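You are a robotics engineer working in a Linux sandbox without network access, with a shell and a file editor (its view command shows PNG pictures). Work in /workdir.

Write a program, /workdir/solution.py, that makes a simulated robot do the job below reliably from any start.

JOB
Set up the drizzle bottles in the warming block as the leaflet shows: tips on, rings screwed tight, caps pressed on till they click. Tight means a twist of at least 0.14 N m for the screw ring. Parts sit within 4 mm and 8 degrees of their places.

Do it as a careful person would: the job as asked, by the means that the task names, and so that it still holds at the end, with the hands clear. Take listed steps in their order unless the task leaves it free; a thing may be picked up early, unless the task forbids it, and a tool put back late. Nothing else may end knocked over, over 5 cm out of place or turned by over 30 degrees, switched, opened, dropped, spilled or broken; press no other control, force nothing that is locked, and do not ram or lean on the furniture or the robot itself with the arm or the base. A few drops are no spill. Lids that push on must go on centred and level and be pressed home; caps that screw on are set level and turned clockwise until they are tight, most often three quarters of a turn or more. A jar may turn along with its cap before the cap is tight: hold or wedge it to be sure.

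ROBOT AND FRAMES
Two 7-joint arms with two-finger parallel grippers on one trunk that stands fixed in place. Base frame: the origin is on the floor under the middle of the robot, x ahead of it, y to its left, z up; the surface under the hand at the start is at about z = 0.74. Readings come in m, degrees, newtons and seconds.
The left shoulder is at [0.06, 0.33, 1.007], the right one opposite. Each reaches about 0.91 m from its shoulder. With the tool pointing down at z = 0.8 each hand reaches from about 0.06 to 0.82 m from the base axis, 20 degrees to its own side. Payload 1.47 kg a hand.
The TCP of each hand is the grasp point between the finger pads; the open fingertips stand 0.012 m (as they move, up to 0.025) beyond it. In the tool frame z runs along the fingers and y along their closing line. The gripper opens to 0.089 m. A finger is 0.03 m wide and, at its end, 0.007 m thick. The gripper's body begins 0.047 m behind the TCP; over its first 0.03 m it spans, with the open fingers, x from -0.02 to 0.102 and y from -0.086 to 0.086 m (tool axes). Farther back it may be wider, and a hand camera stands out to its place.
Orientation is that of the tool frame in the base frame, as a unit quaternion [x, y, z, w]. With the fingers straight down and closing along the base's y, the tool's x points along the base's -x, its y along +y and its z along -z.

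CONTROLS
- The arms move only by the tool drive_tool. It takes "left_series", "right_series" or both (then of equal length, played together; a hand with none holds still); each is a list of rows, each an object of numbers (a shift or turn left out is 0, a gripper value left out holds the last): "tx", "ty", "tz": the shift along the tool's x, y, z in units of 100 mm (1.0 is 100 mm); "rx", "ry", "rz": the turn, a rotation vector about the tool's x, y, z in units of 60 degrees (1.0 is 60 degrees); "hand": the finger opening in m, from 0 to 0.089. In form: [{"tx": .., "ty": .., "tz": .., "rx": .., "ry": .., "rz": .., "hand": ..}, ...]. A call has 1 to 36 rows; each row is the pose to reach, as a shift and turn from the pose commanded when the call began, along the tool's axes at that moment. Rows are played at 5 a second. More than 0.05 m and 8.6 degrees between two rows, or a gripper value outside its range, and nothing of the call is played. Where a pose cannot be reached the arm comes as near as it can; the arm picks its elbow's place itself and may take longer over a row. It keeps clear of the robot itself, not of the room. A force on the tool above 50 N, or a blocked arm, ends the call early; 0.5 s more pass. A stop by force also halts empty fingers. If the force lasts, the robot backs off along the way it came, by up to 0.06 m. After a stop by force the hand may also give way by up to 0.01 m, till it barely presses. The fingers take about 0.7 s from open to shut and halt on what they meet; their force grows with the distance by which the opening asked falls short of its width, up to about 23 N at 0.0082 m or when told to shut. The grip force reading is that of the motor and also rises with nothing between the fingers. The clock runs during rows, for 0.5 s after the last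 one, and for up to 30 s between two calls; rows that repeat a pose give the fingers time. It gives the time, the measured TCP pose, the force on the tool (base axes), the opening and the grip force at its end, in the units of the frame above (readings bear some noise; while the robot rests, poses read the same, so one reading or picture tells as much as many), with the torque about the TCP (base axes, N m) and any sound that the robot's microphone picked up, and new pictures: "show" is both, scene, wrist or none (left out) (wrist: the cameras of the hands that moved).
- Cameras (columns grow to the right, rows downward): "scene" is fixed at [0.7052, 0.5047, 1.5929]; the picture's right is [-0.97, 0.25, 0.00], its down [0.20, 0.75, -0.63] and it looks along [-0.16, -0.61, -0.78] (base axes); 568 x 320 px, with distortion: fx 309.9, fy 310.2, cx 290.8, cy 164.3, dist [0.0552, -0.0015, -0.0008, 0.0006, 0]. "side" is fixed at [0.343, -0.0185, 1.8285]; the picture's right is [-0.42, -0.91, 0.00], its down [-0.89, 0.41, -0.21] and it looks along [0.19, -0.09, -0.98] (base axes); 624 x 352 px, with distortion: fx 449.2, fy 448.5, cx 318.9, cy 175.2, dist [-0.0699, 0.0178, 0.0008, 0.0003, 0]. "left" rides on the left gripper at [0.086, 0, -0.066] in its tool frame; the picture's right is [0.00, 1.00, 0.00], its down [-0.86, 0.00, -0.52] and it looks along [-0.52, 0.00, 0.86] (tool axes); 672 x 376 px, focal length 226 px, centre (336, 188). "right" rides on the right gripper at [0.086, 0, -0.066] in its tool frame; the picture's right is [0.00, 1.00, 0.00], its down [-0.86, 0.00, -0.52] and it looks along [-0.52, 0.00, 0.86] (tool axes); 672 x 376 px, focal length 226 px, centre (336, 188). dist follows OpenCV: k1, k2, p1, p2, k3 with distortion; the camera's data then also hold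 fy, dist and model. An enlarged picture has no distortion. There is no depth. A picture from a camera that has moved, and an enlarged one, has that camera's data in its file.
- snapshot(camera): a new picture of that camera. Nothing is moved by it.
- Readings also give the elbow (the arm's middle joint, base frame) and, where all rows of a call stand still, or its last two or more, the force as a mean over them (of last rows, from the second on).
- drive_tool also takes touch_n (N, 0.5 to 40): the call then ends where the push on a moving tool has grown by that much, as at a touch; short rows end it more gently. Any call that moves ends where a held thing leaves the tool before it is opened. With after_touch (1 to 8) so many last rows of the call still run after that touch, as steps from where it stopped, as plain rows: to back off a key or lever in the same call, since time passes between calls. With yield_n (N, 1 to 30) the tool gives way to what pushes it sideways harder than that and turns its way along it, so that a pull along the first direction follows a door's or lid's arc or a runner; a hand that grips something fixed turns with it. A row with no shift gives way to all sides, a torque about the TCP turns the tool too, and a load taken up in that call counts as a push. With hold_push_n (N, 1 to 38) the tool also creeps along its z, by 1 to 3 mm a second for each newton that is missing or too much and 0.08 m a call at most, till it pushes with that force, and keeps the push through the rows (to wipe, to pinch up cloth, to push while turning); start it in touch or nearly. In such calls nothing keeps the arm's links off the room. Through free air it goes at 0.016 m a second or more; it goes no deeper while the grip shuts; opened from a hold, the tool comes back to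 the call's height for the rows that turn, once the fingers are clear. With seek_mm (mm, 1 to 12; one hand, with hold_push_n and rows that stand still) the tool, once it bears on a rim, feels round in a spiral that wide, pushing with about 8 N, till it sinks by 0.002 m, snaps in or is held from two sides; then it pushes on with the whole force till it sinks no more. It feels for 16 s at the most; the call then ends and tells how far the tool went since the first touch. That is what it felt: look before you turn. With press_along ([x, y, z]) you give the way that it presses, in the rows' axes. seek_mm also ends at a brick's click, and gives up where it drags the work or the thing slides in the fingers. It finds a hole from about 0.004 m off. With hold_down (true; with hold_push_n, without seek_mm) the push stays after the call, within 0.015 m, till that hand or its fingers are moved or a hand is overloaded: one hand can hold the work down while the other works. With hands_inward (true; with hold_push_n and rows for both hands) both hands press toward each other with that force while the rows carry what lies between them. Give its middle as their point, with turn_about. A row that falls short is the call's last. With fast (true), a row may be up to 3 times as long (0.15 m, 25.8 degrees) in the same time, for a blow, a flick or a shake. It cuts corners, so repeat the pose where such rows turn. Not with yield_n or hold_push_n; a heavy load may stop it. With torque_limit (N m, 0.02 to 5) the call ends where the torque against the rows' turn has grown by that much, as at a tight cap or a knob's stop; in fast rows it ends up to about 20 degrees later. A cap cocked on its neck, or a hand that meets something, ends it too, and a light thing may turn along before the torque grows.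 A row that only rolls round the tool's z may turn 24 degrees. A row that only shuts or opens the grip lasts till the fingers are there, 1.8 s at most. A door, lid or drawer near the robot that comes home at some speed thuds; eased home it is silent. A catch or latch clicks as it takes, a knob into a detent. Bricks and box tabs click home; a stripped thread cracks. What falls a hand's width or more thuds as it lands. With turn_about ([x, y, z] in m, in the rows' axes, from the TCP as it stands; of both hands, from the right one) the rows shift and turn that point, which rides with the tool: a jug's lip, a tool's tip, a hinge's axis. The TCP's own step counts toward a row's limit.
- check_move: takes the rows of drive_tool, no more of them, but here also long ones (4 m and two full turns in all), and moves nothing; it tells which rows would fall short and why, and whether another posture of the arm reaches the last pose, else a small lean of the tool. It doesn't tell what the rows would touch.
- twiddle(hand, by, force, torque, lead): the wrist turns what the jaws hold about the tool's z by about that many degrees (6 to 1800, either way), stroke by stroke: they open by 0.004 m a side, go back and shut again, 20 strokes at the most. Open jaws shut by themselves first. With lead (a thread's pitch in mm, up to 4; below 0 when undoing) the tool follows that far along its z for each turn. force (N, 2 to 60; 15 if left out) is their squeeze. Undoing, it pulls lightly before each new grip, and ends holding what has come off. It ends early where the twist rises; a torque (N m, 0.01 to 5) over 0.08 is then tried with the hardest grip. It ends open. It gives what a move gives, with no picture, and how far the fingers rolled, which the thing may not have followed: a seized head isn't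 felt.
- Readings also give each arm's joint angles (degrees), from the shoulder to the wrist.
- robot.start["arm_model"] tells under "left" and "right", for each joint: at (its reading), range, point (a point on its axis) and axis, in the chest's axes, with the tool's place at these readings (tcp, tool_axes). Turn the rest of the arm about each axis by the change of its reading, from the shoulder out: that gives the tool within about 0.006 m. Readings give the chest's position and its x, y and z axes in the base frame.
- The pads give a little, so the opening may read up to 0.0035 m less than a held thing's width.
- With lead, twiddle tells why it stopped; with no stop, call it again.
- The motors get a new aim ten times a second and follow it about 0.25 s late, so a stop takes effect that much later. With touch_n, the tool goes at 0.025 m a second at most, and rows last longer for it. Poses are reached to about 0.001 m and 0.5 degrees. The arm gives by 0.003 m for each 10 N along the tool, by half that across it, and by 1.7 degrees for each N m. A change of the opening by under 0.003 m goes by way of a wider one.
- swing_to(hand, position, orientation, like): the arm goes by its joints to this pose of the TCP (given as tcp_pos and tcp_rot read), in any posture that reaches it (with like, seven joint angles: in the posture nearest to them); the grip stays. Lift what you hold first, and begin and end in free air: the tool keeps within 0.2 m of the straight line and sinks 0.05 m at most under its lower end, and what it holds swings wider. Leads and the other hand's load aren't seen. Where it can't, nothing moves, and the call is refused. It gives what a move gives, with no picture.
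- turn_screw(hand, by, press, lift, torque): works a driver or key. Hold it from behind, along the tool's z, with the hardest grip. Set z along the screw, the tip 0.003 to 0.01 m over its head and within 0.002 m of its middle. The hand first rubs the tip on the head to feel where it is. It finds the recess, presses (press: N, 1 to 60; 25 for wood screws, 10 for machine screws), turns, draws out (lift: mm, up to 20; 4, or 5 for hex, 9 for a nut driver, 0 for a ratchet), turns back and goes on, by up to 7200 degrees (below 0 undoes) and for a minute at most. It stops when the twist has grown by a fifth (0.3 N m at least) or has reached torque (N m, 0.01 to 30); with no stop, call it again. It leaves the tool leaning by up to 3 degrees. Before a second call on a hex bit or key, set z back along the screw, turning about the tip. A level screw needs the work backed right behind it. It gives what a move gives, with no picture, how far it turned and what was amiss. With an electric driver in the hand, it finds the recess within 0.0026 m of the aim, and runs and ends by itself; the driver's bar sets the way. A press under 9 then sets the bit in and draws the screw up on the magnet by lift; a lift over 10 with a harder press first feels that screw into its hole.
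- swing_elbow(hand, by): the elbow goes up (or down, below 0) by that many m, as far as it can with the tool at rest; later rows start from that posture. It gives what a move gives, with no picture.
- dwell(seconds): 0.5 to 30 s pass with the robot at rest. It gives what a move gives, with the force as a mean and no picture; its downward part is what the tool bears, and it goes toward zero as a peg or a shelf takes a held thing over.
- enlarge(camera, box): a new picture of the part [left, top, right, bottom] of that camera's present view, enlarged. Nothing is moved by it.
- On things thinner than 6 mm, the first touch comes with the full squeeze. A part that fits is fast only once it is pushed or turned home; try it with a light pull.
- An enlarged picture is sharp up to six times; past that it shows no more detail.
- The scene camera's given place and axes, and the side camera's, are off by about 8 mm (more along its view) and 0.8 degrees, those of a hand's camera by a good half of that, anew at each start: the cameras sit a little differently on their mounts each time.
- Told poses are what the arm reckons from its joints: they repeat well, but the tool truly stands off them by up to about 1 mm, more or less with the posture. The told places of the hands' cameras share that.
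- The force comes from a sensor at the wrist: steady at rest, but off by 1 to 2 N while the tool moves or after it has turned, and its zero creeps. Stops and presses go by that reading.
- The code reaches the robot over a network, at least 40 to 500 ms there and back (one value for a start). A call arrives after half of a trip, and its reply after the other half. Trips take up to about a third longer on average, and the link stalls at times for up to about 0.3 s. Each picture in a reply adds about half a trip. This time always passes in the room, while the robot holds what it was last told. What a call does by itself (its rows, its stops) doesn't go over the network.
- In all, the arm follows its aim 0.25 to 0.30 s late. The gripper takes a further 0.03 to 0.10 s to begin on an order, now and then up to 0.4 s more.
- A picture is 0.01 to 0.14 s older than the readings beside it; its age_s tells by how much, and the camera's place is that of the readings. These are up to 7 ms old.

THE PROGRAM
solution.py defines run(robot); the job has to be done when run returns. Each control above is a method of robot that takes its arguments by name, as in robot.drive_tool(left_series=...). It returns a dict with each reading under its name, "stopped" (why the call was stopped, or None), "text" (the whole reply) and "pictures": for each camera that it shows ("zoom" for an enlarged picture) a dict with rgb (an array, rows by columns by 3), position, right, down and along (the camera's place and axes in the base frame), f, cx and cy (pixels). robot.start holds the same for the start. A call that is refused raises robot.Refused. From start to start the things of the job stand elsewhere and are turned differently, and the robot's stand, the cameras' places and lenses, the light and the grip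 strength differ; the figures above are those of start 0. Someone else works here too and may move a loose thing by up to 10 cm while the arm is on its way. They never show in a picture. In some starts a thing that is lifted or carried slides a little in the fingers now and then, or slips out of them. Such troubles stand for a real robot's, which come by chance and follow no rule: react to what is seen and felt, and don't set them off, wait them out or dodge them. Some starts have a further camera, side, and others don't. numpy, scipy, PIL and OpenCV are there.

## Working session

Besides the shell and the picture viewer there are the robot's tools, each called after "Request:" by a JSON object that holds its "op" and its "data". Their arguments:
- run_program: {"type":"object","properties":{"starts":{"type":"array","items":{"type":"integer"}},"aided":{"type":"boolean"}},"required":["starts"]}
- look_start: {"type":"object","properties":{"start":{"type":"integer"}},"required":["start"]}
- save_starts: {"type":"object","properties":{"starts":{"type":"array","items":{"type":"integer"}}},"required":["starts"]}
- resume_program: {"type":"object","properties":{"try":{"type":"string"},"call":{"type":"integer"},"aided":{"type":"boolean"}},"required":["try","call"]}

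Start 0 reads:
clock: 0.0
left_tcp_pos: [0.4612, 0.0392, 1.0194]
left_tcp_rot: [0.0, 1.0, 0.0, 0.0]
left_ft_force: [0.0, 0.0, 0.0]
left_ft_torque: [0.0, 0.0, 0.0]
left_opening: 0.0889
left_gripper_force: 0.0
left_joint angles: [24.4, 3.4, 11.9, 104.3, -0.7, 72.3, -143.5]
left_elbow: [0.1179, 0.292, 1.2959]
right_tcp_pos: [0.3789, -0.3396, 1.096]
right_tcp_rot: [-0.001, 1.0, 0.002, 0.0]
right_ft_force: [0.0, 0.0, 0.0]
right_ft_torque: [0.0, 0.0, 0.0]
right_opening: 0.0889
right_gripper_force: 0.0
right_joint angles: [-56.0, -41.3, 35.4, 122.7, 22.6, 92.7, 153.1]
right_elbow: [-0.0051, -0.1789, 1.2551]
chest position: [0.0, 0.0001, 1.0071]
chest axes: [[1.0, 0.0, 0.0], [0.0, 1.0, 0.0], [0.0, 0.0, 1.0]]
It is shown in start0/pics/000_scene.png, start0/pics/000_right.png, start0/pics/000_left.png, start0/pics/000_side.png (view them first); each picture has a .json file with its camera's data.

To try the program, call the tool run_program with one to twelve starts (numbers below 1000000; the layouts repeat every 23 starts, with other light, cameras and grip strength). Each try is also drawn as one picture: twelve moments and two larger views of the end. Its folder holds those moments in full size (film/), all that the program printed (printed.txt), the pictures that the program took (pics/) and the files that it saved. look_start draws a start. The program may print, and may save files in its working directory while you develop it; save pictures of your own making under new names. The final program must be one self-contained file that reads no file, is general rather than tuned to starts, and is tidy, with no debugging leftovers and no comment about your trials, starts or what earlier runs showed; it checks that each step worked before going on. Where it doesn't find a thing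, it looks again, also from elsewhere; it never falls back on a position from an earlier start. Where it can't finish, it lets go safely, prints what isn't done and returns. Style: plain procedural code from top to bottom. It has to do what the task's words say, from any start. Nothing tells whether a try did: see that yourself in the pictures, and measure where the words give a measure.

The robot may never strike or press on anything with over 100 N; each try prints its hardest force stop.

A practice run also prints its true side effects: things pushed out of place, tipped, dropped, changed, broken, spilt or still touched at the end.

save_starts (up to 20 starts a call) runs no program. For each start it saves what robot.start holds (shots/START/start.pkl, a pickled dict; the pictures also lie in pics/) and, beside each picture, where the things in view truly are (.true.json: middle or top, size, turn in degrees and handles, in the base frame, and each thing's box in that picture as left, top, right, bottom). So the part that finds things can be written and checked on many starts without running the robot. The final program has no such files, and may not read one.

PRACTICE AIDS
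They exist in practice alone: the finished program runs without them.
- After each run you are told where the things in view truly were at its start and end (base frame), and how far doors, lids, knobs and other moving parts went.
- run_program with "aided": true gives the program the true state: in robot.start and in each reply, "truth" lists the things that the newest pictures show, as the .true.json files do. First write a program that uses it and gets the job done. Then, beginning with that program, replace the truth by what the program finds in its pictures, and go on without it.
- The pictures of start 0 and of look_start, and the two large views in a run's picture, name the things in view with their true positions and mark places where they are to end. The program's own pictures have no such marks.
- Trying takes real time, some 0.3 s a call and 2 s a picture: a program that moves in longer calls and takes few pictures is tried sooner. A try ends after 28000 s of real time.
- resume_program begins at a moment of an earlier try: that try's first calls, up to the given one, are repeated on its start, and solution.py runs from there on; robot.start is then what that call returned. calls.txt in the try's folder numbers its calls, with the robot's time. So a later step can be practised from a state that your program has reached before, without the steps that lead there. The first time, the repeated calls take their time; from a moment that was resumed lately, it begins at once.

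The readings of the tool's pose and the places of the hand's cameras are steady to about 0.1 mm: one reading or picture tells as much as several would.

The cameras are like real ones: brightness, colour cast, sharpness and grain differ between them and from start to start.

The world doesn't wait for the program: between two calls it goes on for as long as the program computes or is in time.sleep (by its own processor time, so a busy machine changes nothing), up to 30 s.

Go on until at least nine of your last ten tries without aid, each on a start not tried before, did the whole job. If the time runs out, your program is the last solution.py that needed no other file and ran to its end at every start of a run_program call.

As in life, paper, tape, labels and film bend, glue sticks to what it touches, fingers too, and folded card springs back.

```bash
cd /workdir; ls -laR . | head -50; cat start0/pics/*.json; nproc; free -g; python3 -c "import cv2,scipy,numpy;print(cv2.__version__,scipy.__version__,numpy.__version__)"; pip list 2>/dev/null
```

```text
.:
total 16
drwxr-xr-x  4 agent agent 4096 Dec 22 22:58 .
drwxr-xr-x 22 root  root  4096 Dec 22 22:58 ..
drwxr-xr-x  2 agent agent 4096 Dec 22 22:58 pics
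drwxr-xr-x  3 agent agent 4096 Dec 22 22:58 start0

./pics:
total 8
drwxr-xr-x 2 agent agent 4096 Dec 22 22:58 .
drwxr-xr-x 4 agent agent 4096 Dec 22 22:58 ..

./start0:
total 12
drwxr-xr-x 3 agent agent 4096 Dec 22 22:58 .
drwxr-xr-x 4 agent agent 4096 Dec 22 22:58 ..
drwxr-xr-x 2 agent agent 4096 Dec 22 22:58 pics

./start0/pics:
total 1236
drwxr-xr-x 2 agent agent   4096 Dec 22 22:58 .
drwxr-xr-x 3 agent agent   4096 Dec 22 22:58 ..
-rw-r--r-- 1 agent agent    194 Jan  1  1970 000_left.json
-rw-r--r-- 1 agent agent 330843 Jan  1  1970 000_left.png
-rw-r--r-- 1 agent agent    197 Jan  1  1970 000_right.json
-rw-r--r-- 1 agent agent 327608 Jan  1  1970 000_right.png
-rw-r--r-- 1 agent agent    275 Jan  1  1970 000_scene.json
-rw-r--r-- 1 agent agent 258878 Jan  1  1970 000_scene.png
-rw-r--r-- 1 agent agent    275 Jan  1  1970 000_side.json
-rw-r--r-- 1 agent agent 316082 Jan  1  1970 000_side.png
{"position": [0.3748, 0.039, 1.0859], "right": [0.0003, 1.0, 0.0004], "down": [0.8559, -0.0005, 0.5171], "along": [0.5171, 0.0002, -0.8559], "f": 226.2, "cx": 336.0, "cy": 188.0, "age_s": 0.035}{"position": [0.2932, -0.3394, 1.1614], "right": [-0.0014, 1.0, 0.0034], "down": [0.8558, -0.0006, 0.5172], "along": [0.5172, 0.0038, -0.8558], "f": 226.2, "cx": 336.0, "cy": 188.0, "age_s": 0.039}{"position": [0.7052, 0.5047, 1.5929], "right": [-0.9672, 0.2539, 0.0], "down": [0.1972, 0.7512, -0.6299], "along": [-0.16, -0.6093, -0.7767], "f": 309.9, "cx": 290.8, "cy": 164.3, "fy": 310.2, "dist": [0.0552, -0.0015, -0.0008, 0.0006, 0], "model": "radial", "age_s": 0.044}{"position": [0.343, -0.0185, 1.8285], "right": [-0.416, -0.9094, 0.0], "down": [-0.8899, 0.407, -0.2061], "along": [0.1875, -0.0857, -0.9785], "f": 449.2, "cx": 318.9, "cy": 175.2, "fy": 448.5, "dist": [-0.0699, 0.0178, 0.0008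, 0.0003, 0], "model": "radial", "age_s": 0.047}2
               total        used        free      shared  buff/cache   available
Mem:               3           0           3           0           0           3
Swap:              0           0           0
4.12.0 1.16.1 2.3.5
```

View /workdir/start0/pics/000_scene.png

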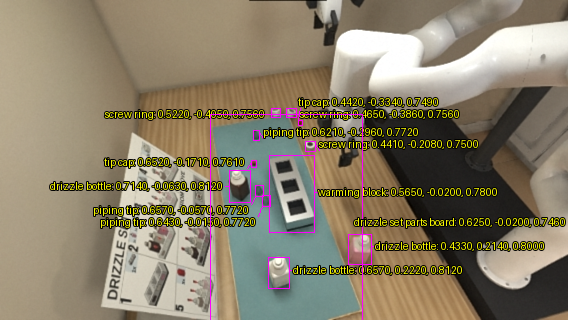

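View /workdir/start0/pics/000_side.png

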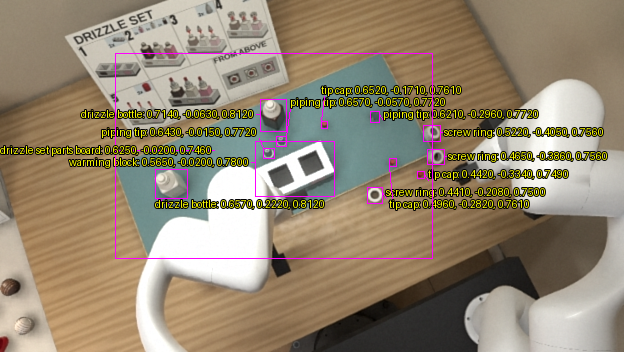

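View /workdir/start0/pics/000_left.png

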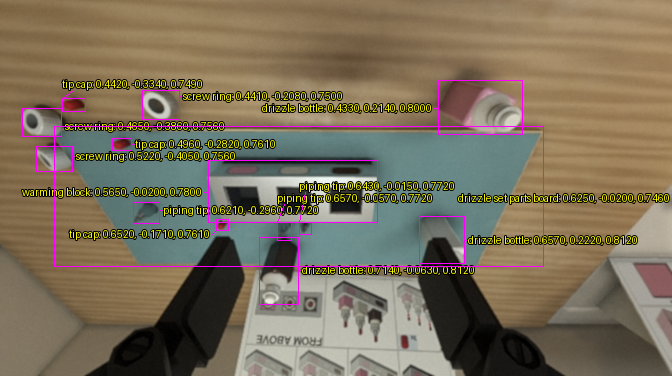

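View /workdir/start0/pics/000_right.png

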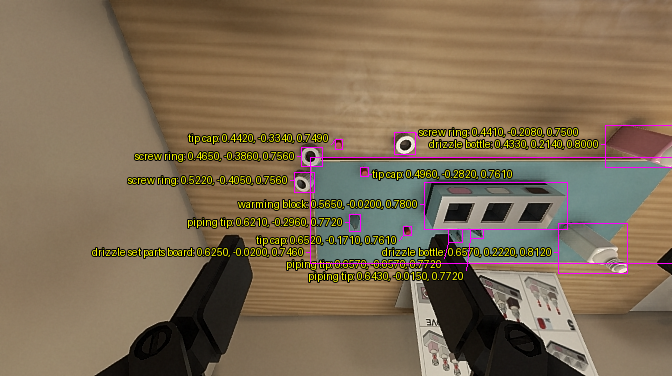

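Request:
{"op": "save_starts", "data": {"starts": [0,1,2,3,4,5,6,7,8,9,10,11]}}

```text
shots/0: start.pkl, pics/000_scene.true.json, pics/000_right.true.json, pics/000_left.true.json, pics/000_side.true.json
shots/1: start.pkl, pics/000_scene.true.json, pics/000_right.true.json, pics/000_left.true.json, pics/000_side.true.json
shots/2: start.pkl, pics/000_scene.true.json, pics/000_right.true.json, pics/000_left.true.json, pics/000_side.true.json
shots/3: start.pkl, pics/000_scene.true.json, pics/000_right.true.json, pics/000_left.true.json, pics/000_side.true.json
shots/4: start.pkl, pics/000_scene.true.json, pics/000_right.true.json, pics/000_left.true.json, pics/000_side.true.json
shots/5: start.pkl, pics/000_scene.true.json, pics/000_right.true.json, pics/000_left.true.json, pics/000_side.true.json
shots/6: start.pkl, pics/000_scene.true.json, pics/000_right.true.json, pics/000_left.true.json, pics/000_side.true.json
shots/7: start.pkl, pics/000_scene.true.json, pics/000_right.true.json, pics/000_left.true.json, pics/000_side.true.json
shots/8: start.pkl, pics/000_scene.true.json, pics/000_right.true.json, pics/000_left.true.json, pics/000_side.true.json
shots/9: start.pkl, pics/000_scene.true.json, pics/000_right.true.json, pics/000_left.true.json, pics/000_side.true.json
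shots/10: start.pkl, pics/000_scene.true.json, pics/000_right.true.json, pics/000_left.true.json, pics/000_side.true.json
shots/11: start.pkl, pics/000_scene.true.json, pics/000_right.true.json, pics/000_left.true.json, pics/000_side.true.json
```

```bash
cd /workdir; ls -la shots/0 shots/0/pics; cat shots/0/pics/000_side.true.json; python3 -c "
import pickle,numpy as np
s=pickle.load(open('shots/0/start.pkl','rb'))
for k,v in s.items():
    if k=='pictures':
        for c,p in v.items(): print(c,{a:(b.shape if a=='rgb' else b) for a,b in p.items()})
    else: print(k,v)
"
```

```text
shots/0:
total 2676
drwxr-xr-x  3 agent agent    4096 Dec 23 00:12 .
drwxr-xr-x 14 agent agent    4096 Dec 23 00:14 ..
drwxr-xr-x  2 agent agent    4096 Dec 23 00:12 pics
-rw-r--r--  1 agent agent 2725505 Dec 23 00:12 start.pkl

shots/0/pics:
total 1200
drwxr-xr-x 2 agent agent   4096 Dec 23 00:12 .
drwxr-xr-x 3 agent agent   4096 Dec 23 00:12 ..
-rw-r--r-- 1 agent agent    194 Jan  1  1970 000_left.json
-rw-r--r-- 1 agent agent 315573 Jan  1  1970 000_left.png
-rw-r--r-- 1 agent agent   2432 Jan  1  1970 000_left.true.json
-rw-r--r-- 1 agent agent    197 Jan  1  1970 000_right.json
-rw-r--r-- 1 agent agent 318624 Jan  1  1970 000_right.png
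-rw-r--r-- 1 agent agent   2413 Jan  1  1970 000_right.true.json
-rw-r--r-- 1 agent agent    275 Jan  1  1970 000_scene.json
-rw-r--r-- 1 agent agent 245004 Jan  1  1970 000_scene.png
-rw-r--r-- 1 agent agent   2413 Jan  1  1970 000_scene.true.json
-rw-r--r-- 1 agent agent    275 Jan  1  1970 000_side.json
-rw-r--r-- 1 agent agent 300819 Jan  1  1970 000_side.png
-rw-r--r-- 1 agent agent   2411 Jan  1  1970 000_side.true.json
{"time_s": 0.0, "things": [{"name": "drizzle bottle", "centre": [0.714, -0.063, 0.812], "size": [0.044, 0.044, 0.12], "yaw": -139.0, "tilt": 0, "foot_top_z": [0.752, 0.872], "box": [260, 99, 286, 131]}, {"name": "piping tip", "centre": [0.621, -0.296, 0.772], "size": [0.025, 0.025, 0.04], "yaw": -59.0, "tilt": 0, "foot_top_z": [0.752, 0.792], "box": [370, 111, 379, 122]}, {"name": "drizzle bottle", "centre": [0.657, 0.222, 0.812], "size": [0.044, 0.044, 0.12], "yaw": -175.0, "tilt": 0, "foot_top_z": [0.752, 0.872], "box": [155, 169, 187, 198]}, {"name": "piping tip", "centre": [0.657, -0.057, 0.772], "size": [0.025, 0.025, 0.04], "yaw": -174.0, "tilt": 0, "foot_top_z": [0.752, 0.792], "box": [276, 136, 286, 146]}, {"name": "drizzle bottle", "centre": [0.433, 0.214, 0.8], "size": [0.044, 0.044, 0.12], "yaw": -107.0, "tilt": 0, "foot_top_z": [0.74, 0.86]}, {"name": "piping tip", "centre": [0.643, -0.015, 0.772], "size": [0.025, 0.025, 0.04], "yaw": 80.0, "tilt": 0, "foot_top_z": [0.752, 0.792], "box": [263, 148, 274, 158]}, {"name": "screw ring", "centre": [0.465, -0.386, 0.756], "size": [0.036, 0.036, 0.02], "yaw": 96.0, "tilt": 25, "foot_top_z": [0.738, 0.775], "box": [427, 149, 444, 164]}, {"name": "tip cap", "centre": [0.652, -0.171, 0.761], "size": [0.014, 0.014, 0.018], "yaw": 104.0, "tilt": 0, "foot_top_z": [0.752, 0.77], "box": [321, 121, 327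, 128]}, {"name": "screw ring", "centre": [0.441, -0.208, 0.75], "size": [0.036, 0.036, 0.02], "yaw": -7.0, "tilt": 0, "foot_top_z": [0.74, 0.76], "box": [367, 187, 382, 203]}, {"name": "tip cap", "centre": [0.442, -0.334, 0.749], "size": [0.014, 0.014, 0.018], "yaw": -121.0, "tilt": 0, "foot_top_z": [0.74, 0.758], "box": [417, 171, 424, 178]}, {"name": "screw ring", "centre": [0.522, -0.405, 0.756], "size": [0.036, 0.036, 0.02], "yaw": -11.0, "tilt": 24, "foot_top_z": [0.739, 0.774], "box": [423, 125, 440, 141]}, {"name": "tip cap", "centre": [0.496, -0.282, 0.761], "size": [0.014, 0.014, 0.018], "yaw": 47.0, "tilt": 0, "foot_top_z": [0.752, 0.77], "box": [389, 158, 396, 166]}, {"name": "warming block", "centre": [0.565, -0.02, 0.78], "size": [0.236, 0.08, 0.056], "yaw": -90.0, "tilt": 0, "foot_top_z": [0.752, 0.808], "box": [255, 141, 334, 196]}, {"name": "drizzle set parts board", "centre": [0.625, -0.02, 0.746], "size": [0.74, 0.3, 0.012], "yaw": -90.0, "tilt": 0, "foot_top_z": [0.74, 0.752], "box": [115, 53, 432, 258]}]}stopped None
text clock: 0.0
left_tcp_pos: [0.4612, 0.0392, 1.0194]
left_tcp_rot: [0.0, 1.0, 0.0, 0.0]
left_ft_force: [0.0, 0.0, 0.0]
left_ft_torque: [0.0, 0.0, 0.0]
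left_opening: 0.0889
left_gripper_force: 0.0
left_joint angles: [24.4, 3.4, 11.9, 104.3, -0.7, 72.3, -143.5]
left_elbow: [0.1179, 0.292, 1.2959]
right_tcp_pos: [0.3789, -0.3396, 1.096]
right_tcp_rot: [-0.001, 1.0, 0.002, 0.0]
right_ft_force: [0.0, 0.0, 0.0]
right_ft_torque: [0.0, 0.0, 0.0]
right_opening: 0.0889
right_gripper_force: 0.0
right_joint angles: [-56.0, -41.3, 35.4, 122.7, 22.6, 92.7, 153.1]
right_elbow: [-0.0051, -0.1789, 1.2551]
chest position: [0.0, 0.0001, 1.0071]
chest axes: [[1.0, 0.0, 0.0], [0.0, 1.0, 0.0], [0.0, 0.0, 1.0]]
clock 0.0
left_tcp_pos [0.4612, 0.0392, 1.0194]
left_tcp_rot [0.0, 1.0, 0.0, 0.0]
left_ft_force [0.0, 0.0, 0.0]
left_ft_torque [0.0, 0.0, 0.0]
left_opening 0.0889
left_gripper_force 0.0
left_joint angles [24.4, 3.4, 11.9, 104.3, -0.7, 72.3, -143.5]
left_elbow [0.1179, 0.292, 1.2959]
right_tcp_pos [0.3789, -0.3396, 1.096]
right_tcp_rot [-0.001, 1.0, 0.002, 0.0]
right_ft_force [0.0, 0.0, 0.0]
right_ft_torque [0.0, 0.0, 0.0]
right_opening 0.0889
right_gripper_force 0.0
right_joint angles [-56.0, -41.3, 35.4, 122.7, 22.6, 92.7, 153.1]
right_elbow [-0.0051, -0.1789, 1.2551]
chest position [0.0, 0.0001, 1.0071]
chest axes [[1.0, 0.0, 0.0], [0.0, 1.0, 0.0], [0.0, 0.0, 1.0]]
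scene {'position': array([0.7052, 0.5047, 1.5929]), 'right': array([-0.9672,  0.2539,  0.    ]), 'down': array([ 0.1972,  0.7512, -0.6299]), 'along': array([-0.16  , -0.6093, -0.7767]), 'f': 309.9, 'cx': 290.8, 'cy': 164.3, 'fy': 310.2, 'dist': array([ 0.0552, -0.0015, -0.0008,  0.0006,  0.    ]), 'model': 'radial', 'age_s': 0.044, 'rgb': (320, 568, 3)}
right {'position': array([ 0.2932, -0.3394,  1.1614]), 'right': array([-0.0014,  1.    ,  0.0034]), 'down': array([ 8.558e-01, -6.000e-04,  5.172e-01]), 'along': array([ 0.5172,  0.0038, -0.8558]), 'f': 226.2, 'cx': 336.0, 'cy': 188.0, 'age_s': 0.039, 'rgb': (376, 672, 3)}
left {'position': array([0.3748, 0.039 , 1.0859]), 'right': array([3.e-04, 1.e+00, 4.e-04]), 'down': array([ 8.559e-01, -5.000e-04,  5.171e-01]), 'along': array([ 5.171e-01,  2.000e-04, -8.559e-01]), 'f': 226.2, 'cx': 336.0, 'cy': 188.0, 'age_s': 0.035, 'rgb': (376, 672, 3)}
side {'position': array([ 0.343 , -0.0185,  1.8285]), 'right': array([-0.416 , -0.9094,  0.    ]), 'down': array([-0.8899,  0.407 , -0.2061]), 'along': array([ 0.1875, -0.0857, -0.9785]), 'f': 449.2, 'cx': 318.9, 'cy': 175.2, 'fy': 448.5, 'dist': array([-0.0699,  0.0178,  0.0008,  0.0003,  0.    ]), 'model': 'radial', 'age_s': 0.047, 'rgb': (352, 624, 3)}
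arm_model {'left': {'at': [24.39, 3.45, 11.9, 104.3, -0.74, 72.32, -143.47], 'range': [[-175.0, 175.0], [-116.0, 118.0], [-175.0, 175.0], [-3.0, 181.0], [-175.0, 175.0], [-95.0, 178.0], [-175.0, 175.0]], 'point': [[0.06, 0.33, 0.0], [0.06, 0.33, 0.0], [0.0761, 0.3227, 0.2925], [0.1183, 0.2917, 0.2894], [0.4001, 0.0844, 0.2592], [0.4001, 0.0844, 0.2592], [0.4612, 0.0392, 0.1623]], 'axis': [[0.0, 0.0, -1.0], [0.4129, 0.9108, 0.0], [-0.0548, 0.0248, -0.9982], [0.5915, 0.8062, -0.0124], [-0.766, 0.5667, 0.3036], [0.5948, 0.8039, 0.0], [-0.0001, 0.0001, 1.0]], 'slides': [False, False, False, False, False, False, False], 'tcp': [0.4612, 0.0392, 0.0125], 'tool_axes': [[-1.0, -0.0006, -0.0001], [-0.0006, 1.0, -0.0001], [0.0001, -0.0001, -1.0]]}, 'right': {'at': [-56.01, -41.26, 35.39, 122.7, 22.64, 92.71, 153.07], 'range': [[-175.0, 175.0], [-116.0, 118.0], [-175.0, 175.0], [-3.0, 181.0], [-175.0, 175.0], [-95.0, 178.0], [-175.0, 175.0]], 'point': [[0.06, -0.33, 0.0], [0.06, -0.33, 0.0], [-0.048, -0.1698, 0.2203], [-0.0048, -0.1795, 0.2485], [0.3109, -0.3058, 0.3359], [0.3109, -0.3058, 0.3359], [0.3788, -0.3398, 0.2388]], 'axis': [[0.0, 0.0, 1.0], [0.8292, 0.559, 0.0], [-0.3687, 0.5468, 0.7517], [0.4326, 0.8167, -0.3819], [0.8915, -0.4506, 0.0463], [0.4509, 0.8925, 0.0029], [0.0004, 0.003, -1.0]], 'slides': [False, False, False, False, False, False, False], 'tcp': [0.3789, -0.3394, 0.089], 'tool_axes': [[-1.0, -0.0022, -0.0004], [-0.0022, 1.0, 0.003], [0.0004, 0.003, -1.0]]}}
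```

Request:
{"op": "save_starts", "data": {"starts": [12,13,14,15,16,17,18,19,20,21,22]}}

```text
shots/12: start.pkl, pics/000_scene.true.json, pics/000_right.true.json, pics/000_left.true.json, pics/000_side.true.json
shots/13: start.pkl, pics/000_scene.true.json, pics/000_right.true.json, pics/000_left.true.json, pics/000_side.true.json
shots/14: start.pkl, pics/000_scene.true.json, pics/000_right.true.json, pics/000_left.true.json, pics/000_side.true.json
shots/15: start.pkl, pics/000_scene.true.json, pics/000_right.true.json, pics/000_left.true.json, pics/000_side.true.json
shots/16: start.pkl, pics/000_scene.true.json, pics/000_right.true.json, pics/000_left.true.json, pics/000_side.true.json
shots/17: start.pkl, pics/000_scene.true.json, pics/000_right.true.json, pics/000_left.true.json, pics/000_side.true.json
shots/18: start.pkl, pics/000_scene.true.json, pics/000_right.true.json, pics/000_left.true.json, pics/000_side.true.json
shots/19: start.pkl, pics/000_scene.true.json, pics/000_right.true.json, pics/000_left.true.json, pics/000_side.true.json
shots/20: start.pkl, pics/000_scene.true.json, pics/000_right.true.json, pics/000_left.true.json, pics/000_side.true.json
shots/21: start.pkl, pics/000_scene.true.json, pics/000_right.true.json, pics/000_left.true.json, pics/000_side.true.json
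shots/22: start.pkl, pics/000_scene.true.json, pics/000_right.true.json, pics/000_left.true.json, pics/000_side.true.json
```

```bash
cd /workdir; mkdir -p dev; cat > dev/t1.py <<'E'
import json,pickle,numpy as np,cv2
for s in range(23):
    T=json.load(open(f'shots/{s}/pics/000_side.true.json'))['things']
    st=pickle.load(open(f'shots/{s}/start.pkl','rb'))
    print('==',s,list(st['pictures']),st['left_tcp_pos'],st['right_tcp_pos'],st['chest position'],np.round(st['chest axes'],3).tolist())
    names={}
    for c in st['pictures']:
        for t in json.load(open(f'shots/{s}/pics/000_{c}.true.json'))['things']:
            names[(t['name'],tuple(t['centre']))]=t
    for k in sorted(names):
        t=names[k]; print('  ',t['name'][:14].ljust(14),t['centre'],t['size'],t['yaw'],t['tilt'],t['foot_top_z'],{a:b for a,b in t.items() if a not in('name','centre','size','yaw','tilt','foot_top_z','box')} or '')
E
python3 dev/t1.py > dev/t1.txt; head -120 dev/t1.txt; grep == dev/t1.txt; grep -E "warming|board|drizzle set" dev/t1.txt
```

```text
== 0 ['scene', 'right', 'left', 'side'] [0.4612, 0.0392, 1.0194] [0.3789, -0.3396, 1.096] [0.0, 0.0001, 1.0071] [[1.0, 0.0, 0.0], [0.0, 1.0, 0.0], [0.0, 0.0, 1.0]]
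   drizzle bottle [0.433, 0.214, 0.8] [0.044, 0.044, 0.12] -107.0 0 [0.74, 0.86] 
   drizzle bottle [0.657, 0.222, 0.812] [0.044, 0.044, 0.12] -175.0 0 [0.752, 0.872] 
   drizzle bottle [0.714, -0.063, 0.812] [0.044, 0.044, 0.12] -139.0 0 [0.752, 0.872] 
   drizzle set pa [0.625, -0.02, 0.746] [0.74, 0.3, 0.012] -90.0 0 [0.74, 0.752] 
   piping tip     [0.621, -0.296, 0.772] [0.025, 0.025, 0.04] -59.0 0 [0.752, 0.792] 
   piping tip     [0.643, -0.015, 0.772] [0.025, 0.025, 0.04] 80.0 0 [0.752, 0.792] 
   piping tip     [0.657, -0.057, 0.772] [0.025, 0.025, 0.04] -174.0 0 [0.752, 0.792] 
   screw ring     [0.441, -0.208, 0.75] [0.036, 0.036, 0.02] -7.0 0 [0.74, 0.76] 
   screw ring     [0.465, -0.386, 0.756] [0.036, 0.036, 0.02] 96.0 25 [0.738, 0.775] 
   screw ring     [0.522, -0.405, 0.756] [0.036, 0.036, 0.02] -11.0 24 [0.739, 0.774] 
   tip cap        [0.442, -0.334, 0.749] [0.014, 0.014, 0.018] -121.0 0 [0.74, 0.758] 
   tip cap        [0.496, -0.282, 0.761] [0.014, 0.014, 0.018] 47.0 0 [0.752, 0.77] 
   tip cap        [0.652, -0.171, 0.761] [0.014, 0.014, 0.018] 104.0 0 [0.752, 0.77] 
   warming block  [0.565, -0.02, 0.78] [0.236, 0.08, 0.056] -90.0 0 [0.752, 0.808] 
== 1 ['scene', 'right', 'left', 'side'] [0.4071, 0.2203, 1.0603] [0.4345, -0.1589, 1.0495] [-0.0001, -0.0001, 1.007] [[1.0, 0.0, 0.0], [0.0, 1.0, 0.0], [0.0, 0.0, 1.0]]
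   drizzle bottle [0.495, 0.068, 0.8] [0.044, 0.044, 0.12] -124.0 0 [0.74, 0.86] 
   drizzle bottle [0.712, 0.49, 0.812] [0.044, 0.044, 0.12] 29.0 0 [0.752, 0.872] 
   drizzle bottle [0.715, 0.242, 0.812] [0.044, 0.044, 0.12] -57.0 0 [0.752, 0.872] 
   drizzle set pa [0.675, 0.13, 0.746] [0.74, 0.3, 0.012] -90.0 0 [0.74, 0.752] 
   piping tip     [0.623, -0.087, 0.772] [0.025, 0.025, 0.04] -39.0 0 [0.752, 0.792] 
   piping tip     [0.683, -0.076, 0.772] [0.025, 0.025, 0.04] -73.0 0 [0.752, 0.792] 
   piping tip     [0.729, -0.051, 0.772] [0.025, 0.025, 0.04] -148.0 0 [0.752, 0.792] 
   screw ring     [0.567, -0.253, 0.757] [0.036, 0.036, 0.02] 12.0 26 [0.738, 0.775] 
   screw ring     [0.731, 0.005, 0.762] [0.036, 0.036, 0.02] -179.0 0 [0.752, 0.772] 
   screw ring     [0.743, 0.154, 0.762] [0.036, 0.036, 0.02] 2.0 0 [0.752, 0.772] 
   tip cap        [0.514, -0.191, 0.749] [0.014, 0.014, 0.018] 109.0 0 [0.74, 0.758] 
   tip cap        [0.66, -0.173, 0.761] [0.014, 0.014, 0.018] -78.0 0 [0.752, 0.77] 
   tip cap        [0.779, -0.067, 0.761] [0.014, 0.014, 0.018] -119.0 0 [0.752, 0.77] 
   warming block  [0.615, 0.13, 0.78] [0.236, 0.08, 0.056] -90.0 0 [0.752, 0.808] 
== 2 ['scene', 'right', 'left', 'side'] [0.4407, 0.1418, 1.0155] [0.4057, -0.2225, 1.0805] [-0.0001, -0.0001, 1.0071] [[1.0, 0.0, 0.0], [-0.0, 1.0, 0.0], [0.0, 0.0, 1.0]]
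   drizzle bottle [0.529, 0.388, 0.812] [0.044, 0.044, 0.12] 50.0 0 [0.752, 0.872] 
   drizzle bottle [0.614, 0.324, 0.812] [0.044, 0.044, 0.12] 48.0 0 [0.752, 0.872] 
   drizzle bottle [0.708, -0.026, 0.812] [0.044, 0.044, 0.12] -7.0 0 [0.752, 0.872] 
   drizzle set pa [0.625, 0.08, 0.746] [0.74, 0.3, 0.012] -90.0 0 [0.74, 0.752] 
   piping tip     [0.434, -0.043, 0.748] [0.025, 0.025, 0.04] 82.0 107 [0.725, 0.771] 
   piping tip     [0.454, -0.247, 0.76] [0.025, 0.025, 0.04] 6.0 0 [0.74, 0.78] 
   piping tip     [0.652, 0.235, 0.772] [0.025, 0.025, 0.04] -49.0 0 [0.752, 0.792] 
   screw ring     [0.454, -0.181, 0.75] [0.036, 0.036, 0.02] 83.0 0 [0.74, 0.76] 
   screw ring     [0.517, -0.148, 0.762] [0.036, 0.036, 0.02] 60.0 0 [0.752, 0.772] 
   screw ring     [0.686, -0.275, 0.762] [0.036, 0.036, 0.02] -57.0 0 [0.752, 0.772] 
   tip cap        [0.488, 0.16, 0.761] [0.014, 0.014, 0.018] -94.0 0 [0.752, 0.77] 
   tip cap        [0.571, -0.228, 0.761] [0.014, 0.014, 0.018] 132.0 0 [0.752, 0.77] 
   tip cap        [0.751, -0.253, 0.761] [0.014, 0.014, 0.018] -129.0 0 [0.752, 0.77] 
   warming block  [0.565, 0.08, 0.78] [0.236, 0.08, 0.056] -90.0 0 [0.752, 0.808] 
== 3 ['scene', 'right', 'left', 'side'] [0.4116, 0.2117, 1.019] [0.4368, -0.1529, 1.07] [0.0, 0.0, 1.007] [[1.0, 0.0, 0.0], [-0.0, 1.0, 0.0], [0.0, 0.0, 1.0]]
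   drizzle bottle [0.636, 0.402, 0.812] [0.044, 0.044, 0.12] 171.0 0 [0.752, 0.872] 
   drizzle bottle [0.745, 0.33, 0.812] [0.044, 0.044, 0.12] 84.0 0 [0.752, 0.872] 
   drizzle bottle [0.764, -0.025, 0.812] [0.044, 0.044, 0.12] 135.0 0 [0.752, 0.872] 
   drizzle set pa [0.675, 0.08, 0.746] [0.74, 0.3, 0.012] -90.0 0 [0.74, 0.752] 
   piping tip     [0.474, -0.151, 0.76] [0.025, 0.025, 0.04] 163.0 0 [0.74, 0.78] 
   piping tip     [0.547, -0.065, 0.772] [0.025, 0.025, 0.04] -76.0 0 [0.752, 0.792] 
   piping tip     [0.779, -0.231, 0.772] [0.025, 0.025, 0.04] 115.0 0 [0.752, 0.792] 
   screw ring     [0.504, 0.136, 0.75] [0.036, 0.036, 0.02] -162.0 0 [0.74, 0.76] 
   screw ring     [0.61, -0.232, 0.762] [0.036, 0.036, 0.02] 111.0 0 [0.752, 0.772] 
   screw ring     [0.688, -0.315, 0.75] [0.036, 0.036, 0.02] 5.0 0 [0.74, 0.76] 
   tip cap        [0.632, -0.158, 0.761] [0.014, 0.014, 0.018] -18.0 0 [0.752, 0.77] 
   tip cap        [0.684, 0.069, 0.761] [0.014, 0.014, 0.018] 172.0 0 [0.752, 0.77] 
   tip cap        [0.71, -0.235, 0.761] [0.014, 0.014, 0.018] 26.0 0 [0.752, 0.77] 
   warming block  [0.615, 0.08, 0.78] [0.236, 0.08, 0.056] -90.0 0 [0.752, 0.808] 
== 4 ['scene', 'right', 'left', 'side'] [0.37, 0.1277, 1.1021] [0.4369, -0.1548, 1.0216] [-0.0001, 0.0, 1.0069] [[1.0, 0.0, 0.0], [-0.0, 1.0, 0.0], [0.0, 0.0, 1.0]]
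   drizzle bottle [0.646, 0.352, 0.812] [0.044, 0.044, 0.12] 174.0 0 [0.752, 0.872] 
   drizzle bottle [0.656, 0.201, 0.812] [0.044, 0.044, 0.12] 25.0 0 [0.752, 0.872] 
   drizzle bottle [0.757, 0.332, 0.812] [0.044, 0.044, 0.12] -3.0 0 [0.752, 0.872] 
   drizzle set pa [0.675, 0.03, 0.746] [0.74, 0.3, 0.012] -90.0 0 [0.74, 0.752] 
   piping tip     [0.511, -0.161, 0.76] [0.025, 0.025, 0.04] -35.0 0 [0.74, 0.78] 
   piping tip     [0.614, -0.293, 0.772] [0.025, 0.025, 0.04] 175.0 0 [0.752, 0.792] 
   piping tip     [0.803, 0.085, 0.772] [0.025, 0.025, 0.04] 39.0 0 [0.752, 0.792] 
   screw ring     [0.518, 0.115, 0.759] [0.036, 0.036, 0.02] 53.0 40 [0.735, 0.783] 
   screw ring     [0.598, -0.132, 0.762] [0.036, 0.036, 0.02] 127.0 0 [0.752, 0.772] 
   screw ring     [0.697, -0.269, 0.762] [0.036, 0.036, 0.02] 172.0 0 [0.752, 0.772] 
   tip cap        [0.621, -0.248, 0.761] [0.014, 0.014, 0.018] -105.0 0 [0.752, 0.77] 
   tip cap        [0.631, -0.388, 0.749] [0.014, 0.014, 0.018] 27.0 0 [0.74, 0.758] 
   tip cap        [0.682, 0.023, 0.761] [0.014, 0.014, 0.018] 82.0 0 [0.752, 0.77] 
   warming block  [0.615, 0.03, 0.78] [0.236, 0.08, 0.056] -90.0 0 [0.752, 0.808] 
== 5 ['scene', 'right', 'left', 'side'] [0.3749, 0.1138, 1.1096] [0.4216, -0.1905, 1.0746] [-0.0001, -0.0, 1.007] [[1.0, 0.0, 0.0], [-0.0, 1.0, 0.0], [0.0, 0.0, 1.0]]
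   drizzle bottle [0.532, 0.088, 0.812] [0.044, 0.044, 0.12] 151.0 0 [0.752, 0.872] 
   drizzle bottle [0.708, 0.072, 0.812] [0.044, 0.044, 0.12] 169.0 0 [0.752, 0.872] 
   drizzle bottle [0.723, 0.308, 0.812] [0.044, 0.044, 0.12] -19.0 0 [0.752, 0.872] 
   piping tip     [0.492, -0.18, 0.76] [0.025, 0.025, 0.04] -179.0 0 [0.74, 0.78] 
   piping tip     [0.587, -0.201, 0.772] [0.025, 0.025, 0.04] -45.0 0 [0.752, 0.792] 
   piping tip     [0.727, -0.086, 0.772] [0.025, 0.025, 0.04] -143.0 0 [0.752, 0.792] 
   screw ring     [0.489, -0.269, 0.75] [0.036, 0.036, 0.02] 6.0 0 [0.74, 0.76] 
   screw ring     [0.668, -0.256, 0.762] [0.036, 0.036, 0.02] 77.0 0 [0.752, 0.772] 
   screw ring     [0.79, 0.062, 0.762] [0.036, 0.036, 0.02] -17.0 0 [0.752, 0.772] 
   tip cap        [0.492, -0.221, 0.749] [0.014, 0.014, 0.018] 23.0 180 [0.74, 0.758] 
   tip cap        [0.536, -0.078, 0.761] [0.014, 0.014, 0.018] -29.0 0 [0.752, 0.77] 
   tip cap        [0.761, -0.226, 0.761] [0.014, 0.014, 0.018] -25.0 0 [0.752, 0.77] 
   warming block  [0.615, 0.03, 0.78] [0.236, 0.08, 0.056] -90.0 0 [0.752, 0.808] 
== 6 ['scene', 'right', 'left', 'side'] [0.3634, 0.1452, 1.0832] [0.3654, -0.141, 1.0912] [-0.0002, -0.0001, 1.007] [[1.0, 0.0, 0.0], [-0.0, 1.0, 0.0], [0.0, 0.0, 1.0]]
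   drizzle bottle [0.427, 0.236, 0.8] [0.044, 0.044, 0.12] 121.0 0 [0.74, 0.86] 
   drizzle bottle [0.482, 0.154, 0.812] [0.044, 0.044, 0.12] 138.0 0 [0.752, 0.872] 
   drizzle bottle [0.675, 0.215, 0.812] [0.044, 0.044, 0.12] 6.0 0 [0.752, 0.872] 
   drizzle set pa [0.625, 0.08, 0.746] [0.74, 0.3, 0.012] -90.0 0 [0.74, 0.752] 
   piping tip     [0.586, -0.317, 0.76] [0.025, 0.025, 0.04] 118.0 0 [0.74, 0.78] 
   piping tip     [0.605, -0.259, 0.772] [0.025, 0.025, 0.04] -177.0 0 [0.752, 0.792] 
   piping tip     [0.742, 0.036, 0.772] [0.025, 0.025, 0.04] -56.0 0 [0.752, 0.792] 
   screw ring     [0.489, 0.024, 0.762] [0.036, 0.036, 0.02] 179.0 0 [0.752, 0.772] 
   screw ring     [0.642, -0.052, 0.762] [0.036, 0.036, 0.02] 95.0 0 [0.752, 0.772] 
   screw ring     [0.711, -0.236, 0.762] [0.036, 0.036, 0.02] -101.0 0 [0.752, 0.772] 
   tip cap        [0.456, -0.091, 0.749] [0.014, 0.014, 0.018] -24.0 0 [0.74, 0.758] 
   tip cap        [0.755, -0.195, 0.761] [0.014, 0.014, 0.018] -116.0 0 [0.752, 0.77] 
   tip cap        [0.757, -0.138, 0.761] [0.014, 0.014, 0.018] 15.0 0 [0.752, 0.77] 
   warming block  [0.565, 0.08, 0.78] [0.236, 0.08, 0.056] -90.0 0 [0.752, 0.808] 
== 7 ['scene', 'right', 'left', 'side'] [0.372, 0.1213, 1.079] [0.3628, -0.1477, 1.0857] [-0.0, -0.0, 1.007] [[1.0, 0.0, 0.0], [-0.0, 1.0, 0.0], [0.0, 0.0, 1.0]]
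   drizzle bottle [0.523, 0.255, 0.812] [0.044, 0.044, 0.12] -39.0 0 [0.752, 0.872] 
   drizzle bottle [0.616, 0.266, 0.812] [0.044, 0.044, 0.12] 105.0 0 [0.752, 0.872] 
   drizzle bottle [0.739, 0.281, 0.812] [0.044, 0.044, 0.12] 39.0 0 [0.752, 0.872] 
   drizzle set pa [0.625, 0.08, 0.746] [0.74, 0.3, 0.012] -90.0 0 [0.74, 0.752] 
   piping tip     [0.67, -0.271, 0.772] [0.025, 0.025, 0.04] 96.0 0 [0.752, 0.792] 
   piping tip     [0.691, -0.14, 0.772] [0.025, 0.025, 0.04] 81.0 0 [0.752, 0.792] 
   piping tip     [0.744, -0.216, 0.772] [0.025, 0.025, 0.04] 115.0 0 [0.752, 0.792] 
   screw ring     [0.427, 0.017, 0.75] [0.036, 0.036, 0.02] -113.0 0 [0.74, 0.76] 
   screw ring     [0.499, -0.164, 0.762] [0.036, 0.036, 0.02] 63.0 0 [0.752, 0.772] 
   screw ring     [0.743, -0.028, 0.762] [0.036, 0.036, 0.02] -32.0 0 [0.752, 0.772] 
   tip cap        [0.432, -0.15, 0.749] [0.014, 0.014, 0.018] -123.0 0 [0.74, 0.758] 
   tip cap        [0.631, 0.092, 0.761] [0.014, 0.014, 0.018] -4.0 0 [0.752, 0.77] 
   tip cap        [0.635, -0.193, 0.761] [0.014, 0.014, 0.018] 33.0 0 [0.752, 0.77] 
   warming block  [0.565, 0.08, 0.78] [0.236, 0.08, 0.056] -90.0 0 [0.752, 0.808] 
== 8 ['scene', 'right', 'left', 'side'] [0.3676, 0.1331, 1.0768] [0.3521, -0.1718, 1.1072] [-0.0, -0.0, 1.0069] [[1.0, 0.0, 0.0], [0.0, 1.0, 0.0], [0.0, 0.0, 1.0]]
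== 0 ['scene', 'right', 'left', 'side'] [0.4612, 0.0392, 1.0194] [0.3789, -0.3396, 1.096] [0.0, 0.0001, 1.0071] [[1.0, 0.0, 0.0], [0.0, 1.0, 0.0], [0.0, 0.0, 1.0]]
== 1 ['scene', 'right', 'left', 'side'] [0.4071, 0.2203, 1.0603] [0.4345, -0.1589, 1.0495] [-0.0001, -0.0001, 1.007] [[1.0, 0.0, 0.0], [0.0, 1.0, 0.0], [0.0, 0.0, 1.0]]
== 2 ['scene', 'right', 'left', 'side'] [0.4407, 0.1418, 1.0155] [0.4057, -0.2225, 1.0805] [-0.0001, -0.0001, 1.0071] [[1.0, 0.0, 0.0], [-0.0, 1.0, 0.0], [0.0, 0.0, 1.0]]
== 3 ['scene', 'right', 'left', 'side'] [0.4116, 0.2117, 1.019] [0.4368, -0.1529, 1.07] [0.0, 0.0, 1.007] [[1.0, 0.0, 0.0], [-0.0, 1.0, 0.0], [0.0, 0.0, 1.0]]
== 4 ['scene', 'right', 'left', 'side'] [0.37, 0.1277, 1.1021] [0.4369, -0.1548, 1.0216] [-0.0001, 0.0, 1.0069] [[1.0, 0.0, 0.0], [-0.0, 1.0, 0.0], [0.0, 0.0, 1.0]]
== 5 ['scene', 'right', 'left', 'side'] [0.3749, 0.1138, 1.1096] [0.4216, -0.1905, 1.0746] [-0.0001, -0.0, 1.007] [[1.0, 0.0, 0.0], [-0.0, 1.0, 0.0], [0.0, 0.0, 1.0]]
== 6 ['scene', 'right', 'left', 'side'] [0.3634, 0.1452, 1.0832] [0.3654, -0.141, 1.0912] [-0.0002, -0.0001, 1.007] [[1.0, 0.0, 0.0], [-0.0, 1.0, 0.0], [0.0, 0.0, 1.0]]
== 7 ['scene', 'right', 'left', 'side'] [0.372, 0.1213, 1.079] [0.3628, -0.1477, 1.0857] [-0.0, -0.0, 1.007] [[1.0, 0.0, 0.0], [-0.0, 1.0, 0.0], [0.0, 0.0, 1.0]]
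== 8 ['scene', 'right', 'left', 'side'] [0.3676, 0.1331, 1.0768] [0.3521, -0.1718, 1.1072] [-0.0, -0.0, 1.0069] [[1.0, 0.0, 0.0], [0.0, 1.0, 0.0], [0.0, 0.0, 1.0]]
== 9 ['scene', 'right', 'left', 'side'] [0.3835, 0.0781, 1.1111] [0.5615, -0.3446, 1.0353] [0.0, -0.0001, 1.0069] [[1.0, 0.0, 0.0], [0.0, 1.0, 0.0], [0.0, 0.0, 1.0]]
== 10 ['scene', 'right', 'left', 'side'] [0.3978, 0.236, 1.0876] [0.3677, -0.1353, 1.116] [-0.0002, 0.0002, 1.007] [[1.0, 0.0, 0.0], [0.0, 1.0, 0.0], [0.0, 0.0, 1.0]]
== 11 ['scene', 'right', 'left', 'side'] [0.3619, 0.1508, 1.119] [0.4195, -0.1947, 1.0849] [-0.0001, -0.0, 1.0069] [[1.0, 0.0, 0.0], [-0.0, 1.0, 0.0], [0.0, 0.0, 1.0]]
== 12 ['scene', 'right', 'left', 'side'] [0.4465, 0.1212, 1.0203] [0.4163, -0.2028, 1.0822] [0.0, 0.0002, 1.0071] [[1.0, 0.0, 0.0], [-0.0, 1.0, 0.0], [0.0, 0.0, 1.0]]
== 13 ['scene', 'right', 'left', 'side'] [0.496, 0.0626, 1.1118] [0.4166, -0.3336, 1.0194] [-0.0, 0.0001, 1.007] [[1.0, 0.0, 0.0], [-0.0, 1.0, 0.0], [0.0, 0.0, 1.0]]
== 14 ['scene', 'right', 'left', 'side'] [0.3723, 0.1216, 1.1005] [0.4215, -0.1922, 1.0261] [-0.0001, 0.0, 1.0072] [[1.0, 0.0, 0.0], [0.0, 1.0, 0.0], [0.0, 0.0, 1.0]]
== 15 ['scene', 'right', 'left', 'side'] [0.3748, 0.1131, 1.0694] [0.3837, -0.2588, 1.0683] [-0.0001, 0.0003, 1.0071] [[1.0, 0.0, 0.0], [-0.0, 1.0, 0.0], [0.0, 0.0, 1.0]]
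== 16 ['scene', 'right', 'left', 'side'] [0.4557, 0.0802, 1.0237] [0.3666, -0.2823, 1.0946] [-0.0001, 0.0002, 1.0068] [[1.0, 0.0, 0.0], [-0.0, 1.0, 0.0], [0.0, 0.0, 1.0]]
== 17 ['scene', 'right', 'left', 'side'] [0.4427, 0.1358, 1.0417] [0.3916, -0.2457, 1.0466] [-0.0002, -0.0001, 1.0069] [[1.0, 0.0, 0.0], [-0.0, 1.0, 0.0], [0.0, 0.0, 1.0]]
== 18 ['scene', 'right', 'left', 'side'] [0.3815, 0.2619, 1.0754] [0.4593, -0.0575, 1.01] [-0.0, -0.0001, 1.0069] [[1.0, 0.0, 0.0], [0.0, 1.0, 0.0], [0.0, 0.0, 1.0]]
== 19 ['scene', 'right', 'left', 'side'] [0.4438, 0.1307, 1.0479] [0.4256, -0.1829, 1.0596] [-0.0001, 0.0, 1.0069] [[1.0, 0.0, 0.0], [-0.0, 1.0, 0.0], [0.0, 0.0, 1.0]]
== 20 ['scene', 'right', 'left', 'side'] [0.4626, 0.0179, 1.1062] [0.3738, -0.3786, 1.0812] [0.0, -0.0002, 1.007] [[1.0, 0.0, 0.0], [0.0, 1.0, 0.0], [0.0, 0.0, 1.0]]
== 21 ['scene', 'right', 'left', 'side'] [0.3926, 0.2457, 1.0938] [0.3665, -0.1374, 1.0913] [-0.0002, 0.0, 1.0071] [[1.0, 0.0, 0.0], [-0.0, 1.0, 0.0], [0.0, 0.0, 1.0]]
== 22 ['scene', 'right', 'left', 'side'] [0.388, 0.0553, 1.0688] [0.4758, -0.4233, 1.082] [-0.0001, -0.0001, 1.007] [[1.0, 0.0, 0.0], [-0.0, 1.0, 0.0], [0.0, 0.0, 1.0]]
   drizzle set pa [0.625, -0.02, 0.746] [0.74, 0.3, 0.012] -90.0 0 [0.74, 0.752] 
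   warming block  [0.565, -0.02, 0.78] [0.236, 0.08, 0.056] -90.0 0 [0.752, 0.808] 
   drizzle set pa [0.675, 0.13, 0.746] [0.74, 0.3, 0.012] -90.0 0 [0.74, 0.752] 
   warming block  [0.615, 0.13, 0.78] [0.236, 0.08, 0.056] -90.0 0 [0.752, 0.808] 
   drizzle set pa [0.625, 0.08, 0.746] [0.74, 0.3, 0.012] -90.0 0 [0.74, 0.752] 
   warming block  [0.565, 0.08, 0.78] [0.236, 0.08, 0.056] -90.0 0 [0.752, 0.808] 
   drizzle set pa [0.675, 0.08, 0.746] [0.74, 0.3, 0.012] -90.0 0 [0.74, 0.752] 
   warming block  [0.615, 0.08, 0.78] [0.236, 0.08, 0.056] -90.0 0 [0.752, 0.808] 
   drizzle set pa [0.675, 0.03, 0.746] [0.74, 0.3, 0.012] -90.0 0 [0.74, 0.752] 
   warming block  [0.615, 0.03, 0.78] [0.236, 0.08, 0.056] -90.0 0 [0.752, 0.808] 
   warming block  [0.615, 0.03, 0.78] [0.236, 0.08, 0.056] -90.0 0 [0.752, 0.808] 
   drizzle set pa [0.625, 0.08, 0.746] [0.74, 0.3, 0.012] -90.0 0 [0.74, 0.752] 
   warming block  [0.565, 0.08, 0.78] [0.236, 0.08, 0.056] -90.0 0 [0.752, 0.808] 
   drizzle set pa [0.625, 0.08, 0.746] [0.74, 0.3, 0.012] -90.0 0 [0.74, 0.752] 
   warming block  [0.565, 0.08, 0.78] [0.236, 0.08, 0.056] -90.0 0 [0.752, 0.808] 
   warming block  [0.665, 0.08, 0.78] [0.236, 0.08, 0.056] -90.0 0 [0.752, 0.808] 
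   drizzle set pa [0.625, -0.02, 0.746] [0.74, 0.3, 0.012] -90.0 0 [0.74, 0.752] 
   warming block  [0.565, -0.02, 0.78] [0.236, 0.08, 0.056] -90.0 0 [0.752, 0.808] 
   drizzle set pa [0.625, 0.08, 0.746] [0.74, 0.3, 0.012] -90.0 0 [0.74, 0.752] 
   warming block  [0.565, 0.08, 0.78] [0.236, 0.08, 0.056] -90.0 0 [0.752, 0.808] 
   drizzle set pa [0.625, -0.02, 0.746] [0.74, 0.3, 0.012] -90.0 0 [0.74, 0.752] 
   warming block  [0.565, -0.02, 0.78] [0.236, 0.08, 0.056] -90.0 0 [0.752, 0.808] 
   drizzle set pa [0.625, -0.07, 0.746] [0.74, 0.3, 0.012] -90.0 0 [0.74, 0.752] 
   warming block  [0.565, -0.07, 0.78] [0.236, 0.08, 0.056] -90.0 0 [0.752, 0.808] 
   warming block  [0.665, -0.07, 0.78] [0.236, 0.08, 0.056] -90.0 0 [0.752, 0.808] 
   warming block  [0.615, 0.13, 0.78] [0.236, 0.08, 0.056] -90.0 0 [0.752, 0.808] 
   drizzle set pa [0.625, -0.02, 0.746] [0.74, 0.3, 0.012] -90.0 0 [0.74, 0.752] 
   warming block  [0.565, -0.02, 0.78] [0.236, 0.08, 0.056] -90.0 0 [0.752, 0.808] 
   drizzle set pa [0.675, 0.03, 0.746] [0.74, 0.3, 0.012] -90.0 0 [0.74, 0.752] 
   warming block  [0.615, 0.03, 0.78] [0.236, 0.08, 0.056] -90.0 0 [0.752, 0.808] 
   drizzle set pa [0.625, -0.07, 0.746] [0.74, 0.3, 0.012] -90.0 0 [0.74, 0.752] 
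   warming block  [0.565, -0.07, 0.78] [0.236, 0.08, 0.056] -90.0 0 [0.752, 0.808] 
   drizzle set pa [0.725, 0.08, 0.746] [0.74, 0.3, 0.012] -90.0 0 [0.74, 0.752] 
   warming block  [0.665, 0.08, 0.78] [0.236, 0.08, 0.056] -90.0 0 [0.752, 0.808] 
   drizzle set pa [0.625, -0.02, 0.746] [0.74, 0.3, 0.012] -90.0 0 [0.74, 0.752] 
   warming block  [0.565, -0.02, 0.78] [0.236, 0.08, 0.056] -90.0 0 [0.752, 0.808] 
   drizzle set pa [0.625, -0.02, 0.746] [0.74, 0.3, 0.012] -90.0 0 [0.74, 0.752] 
   warming block  [0.565, -0.02, 0.78] [0.236, 0.08, 0.056] -90.0 0 [0.752, 0.808] 
   warming block  [0.615, 0.08, 0.78] [0.236, 0.08, 0.056] -90.0 0 [0.752, 0.808] 
   warming block  [0.615, -0.07, 0.78] [0.236, 0.08, 0.056] -90.0 0 [0.752, 0.808] 
```

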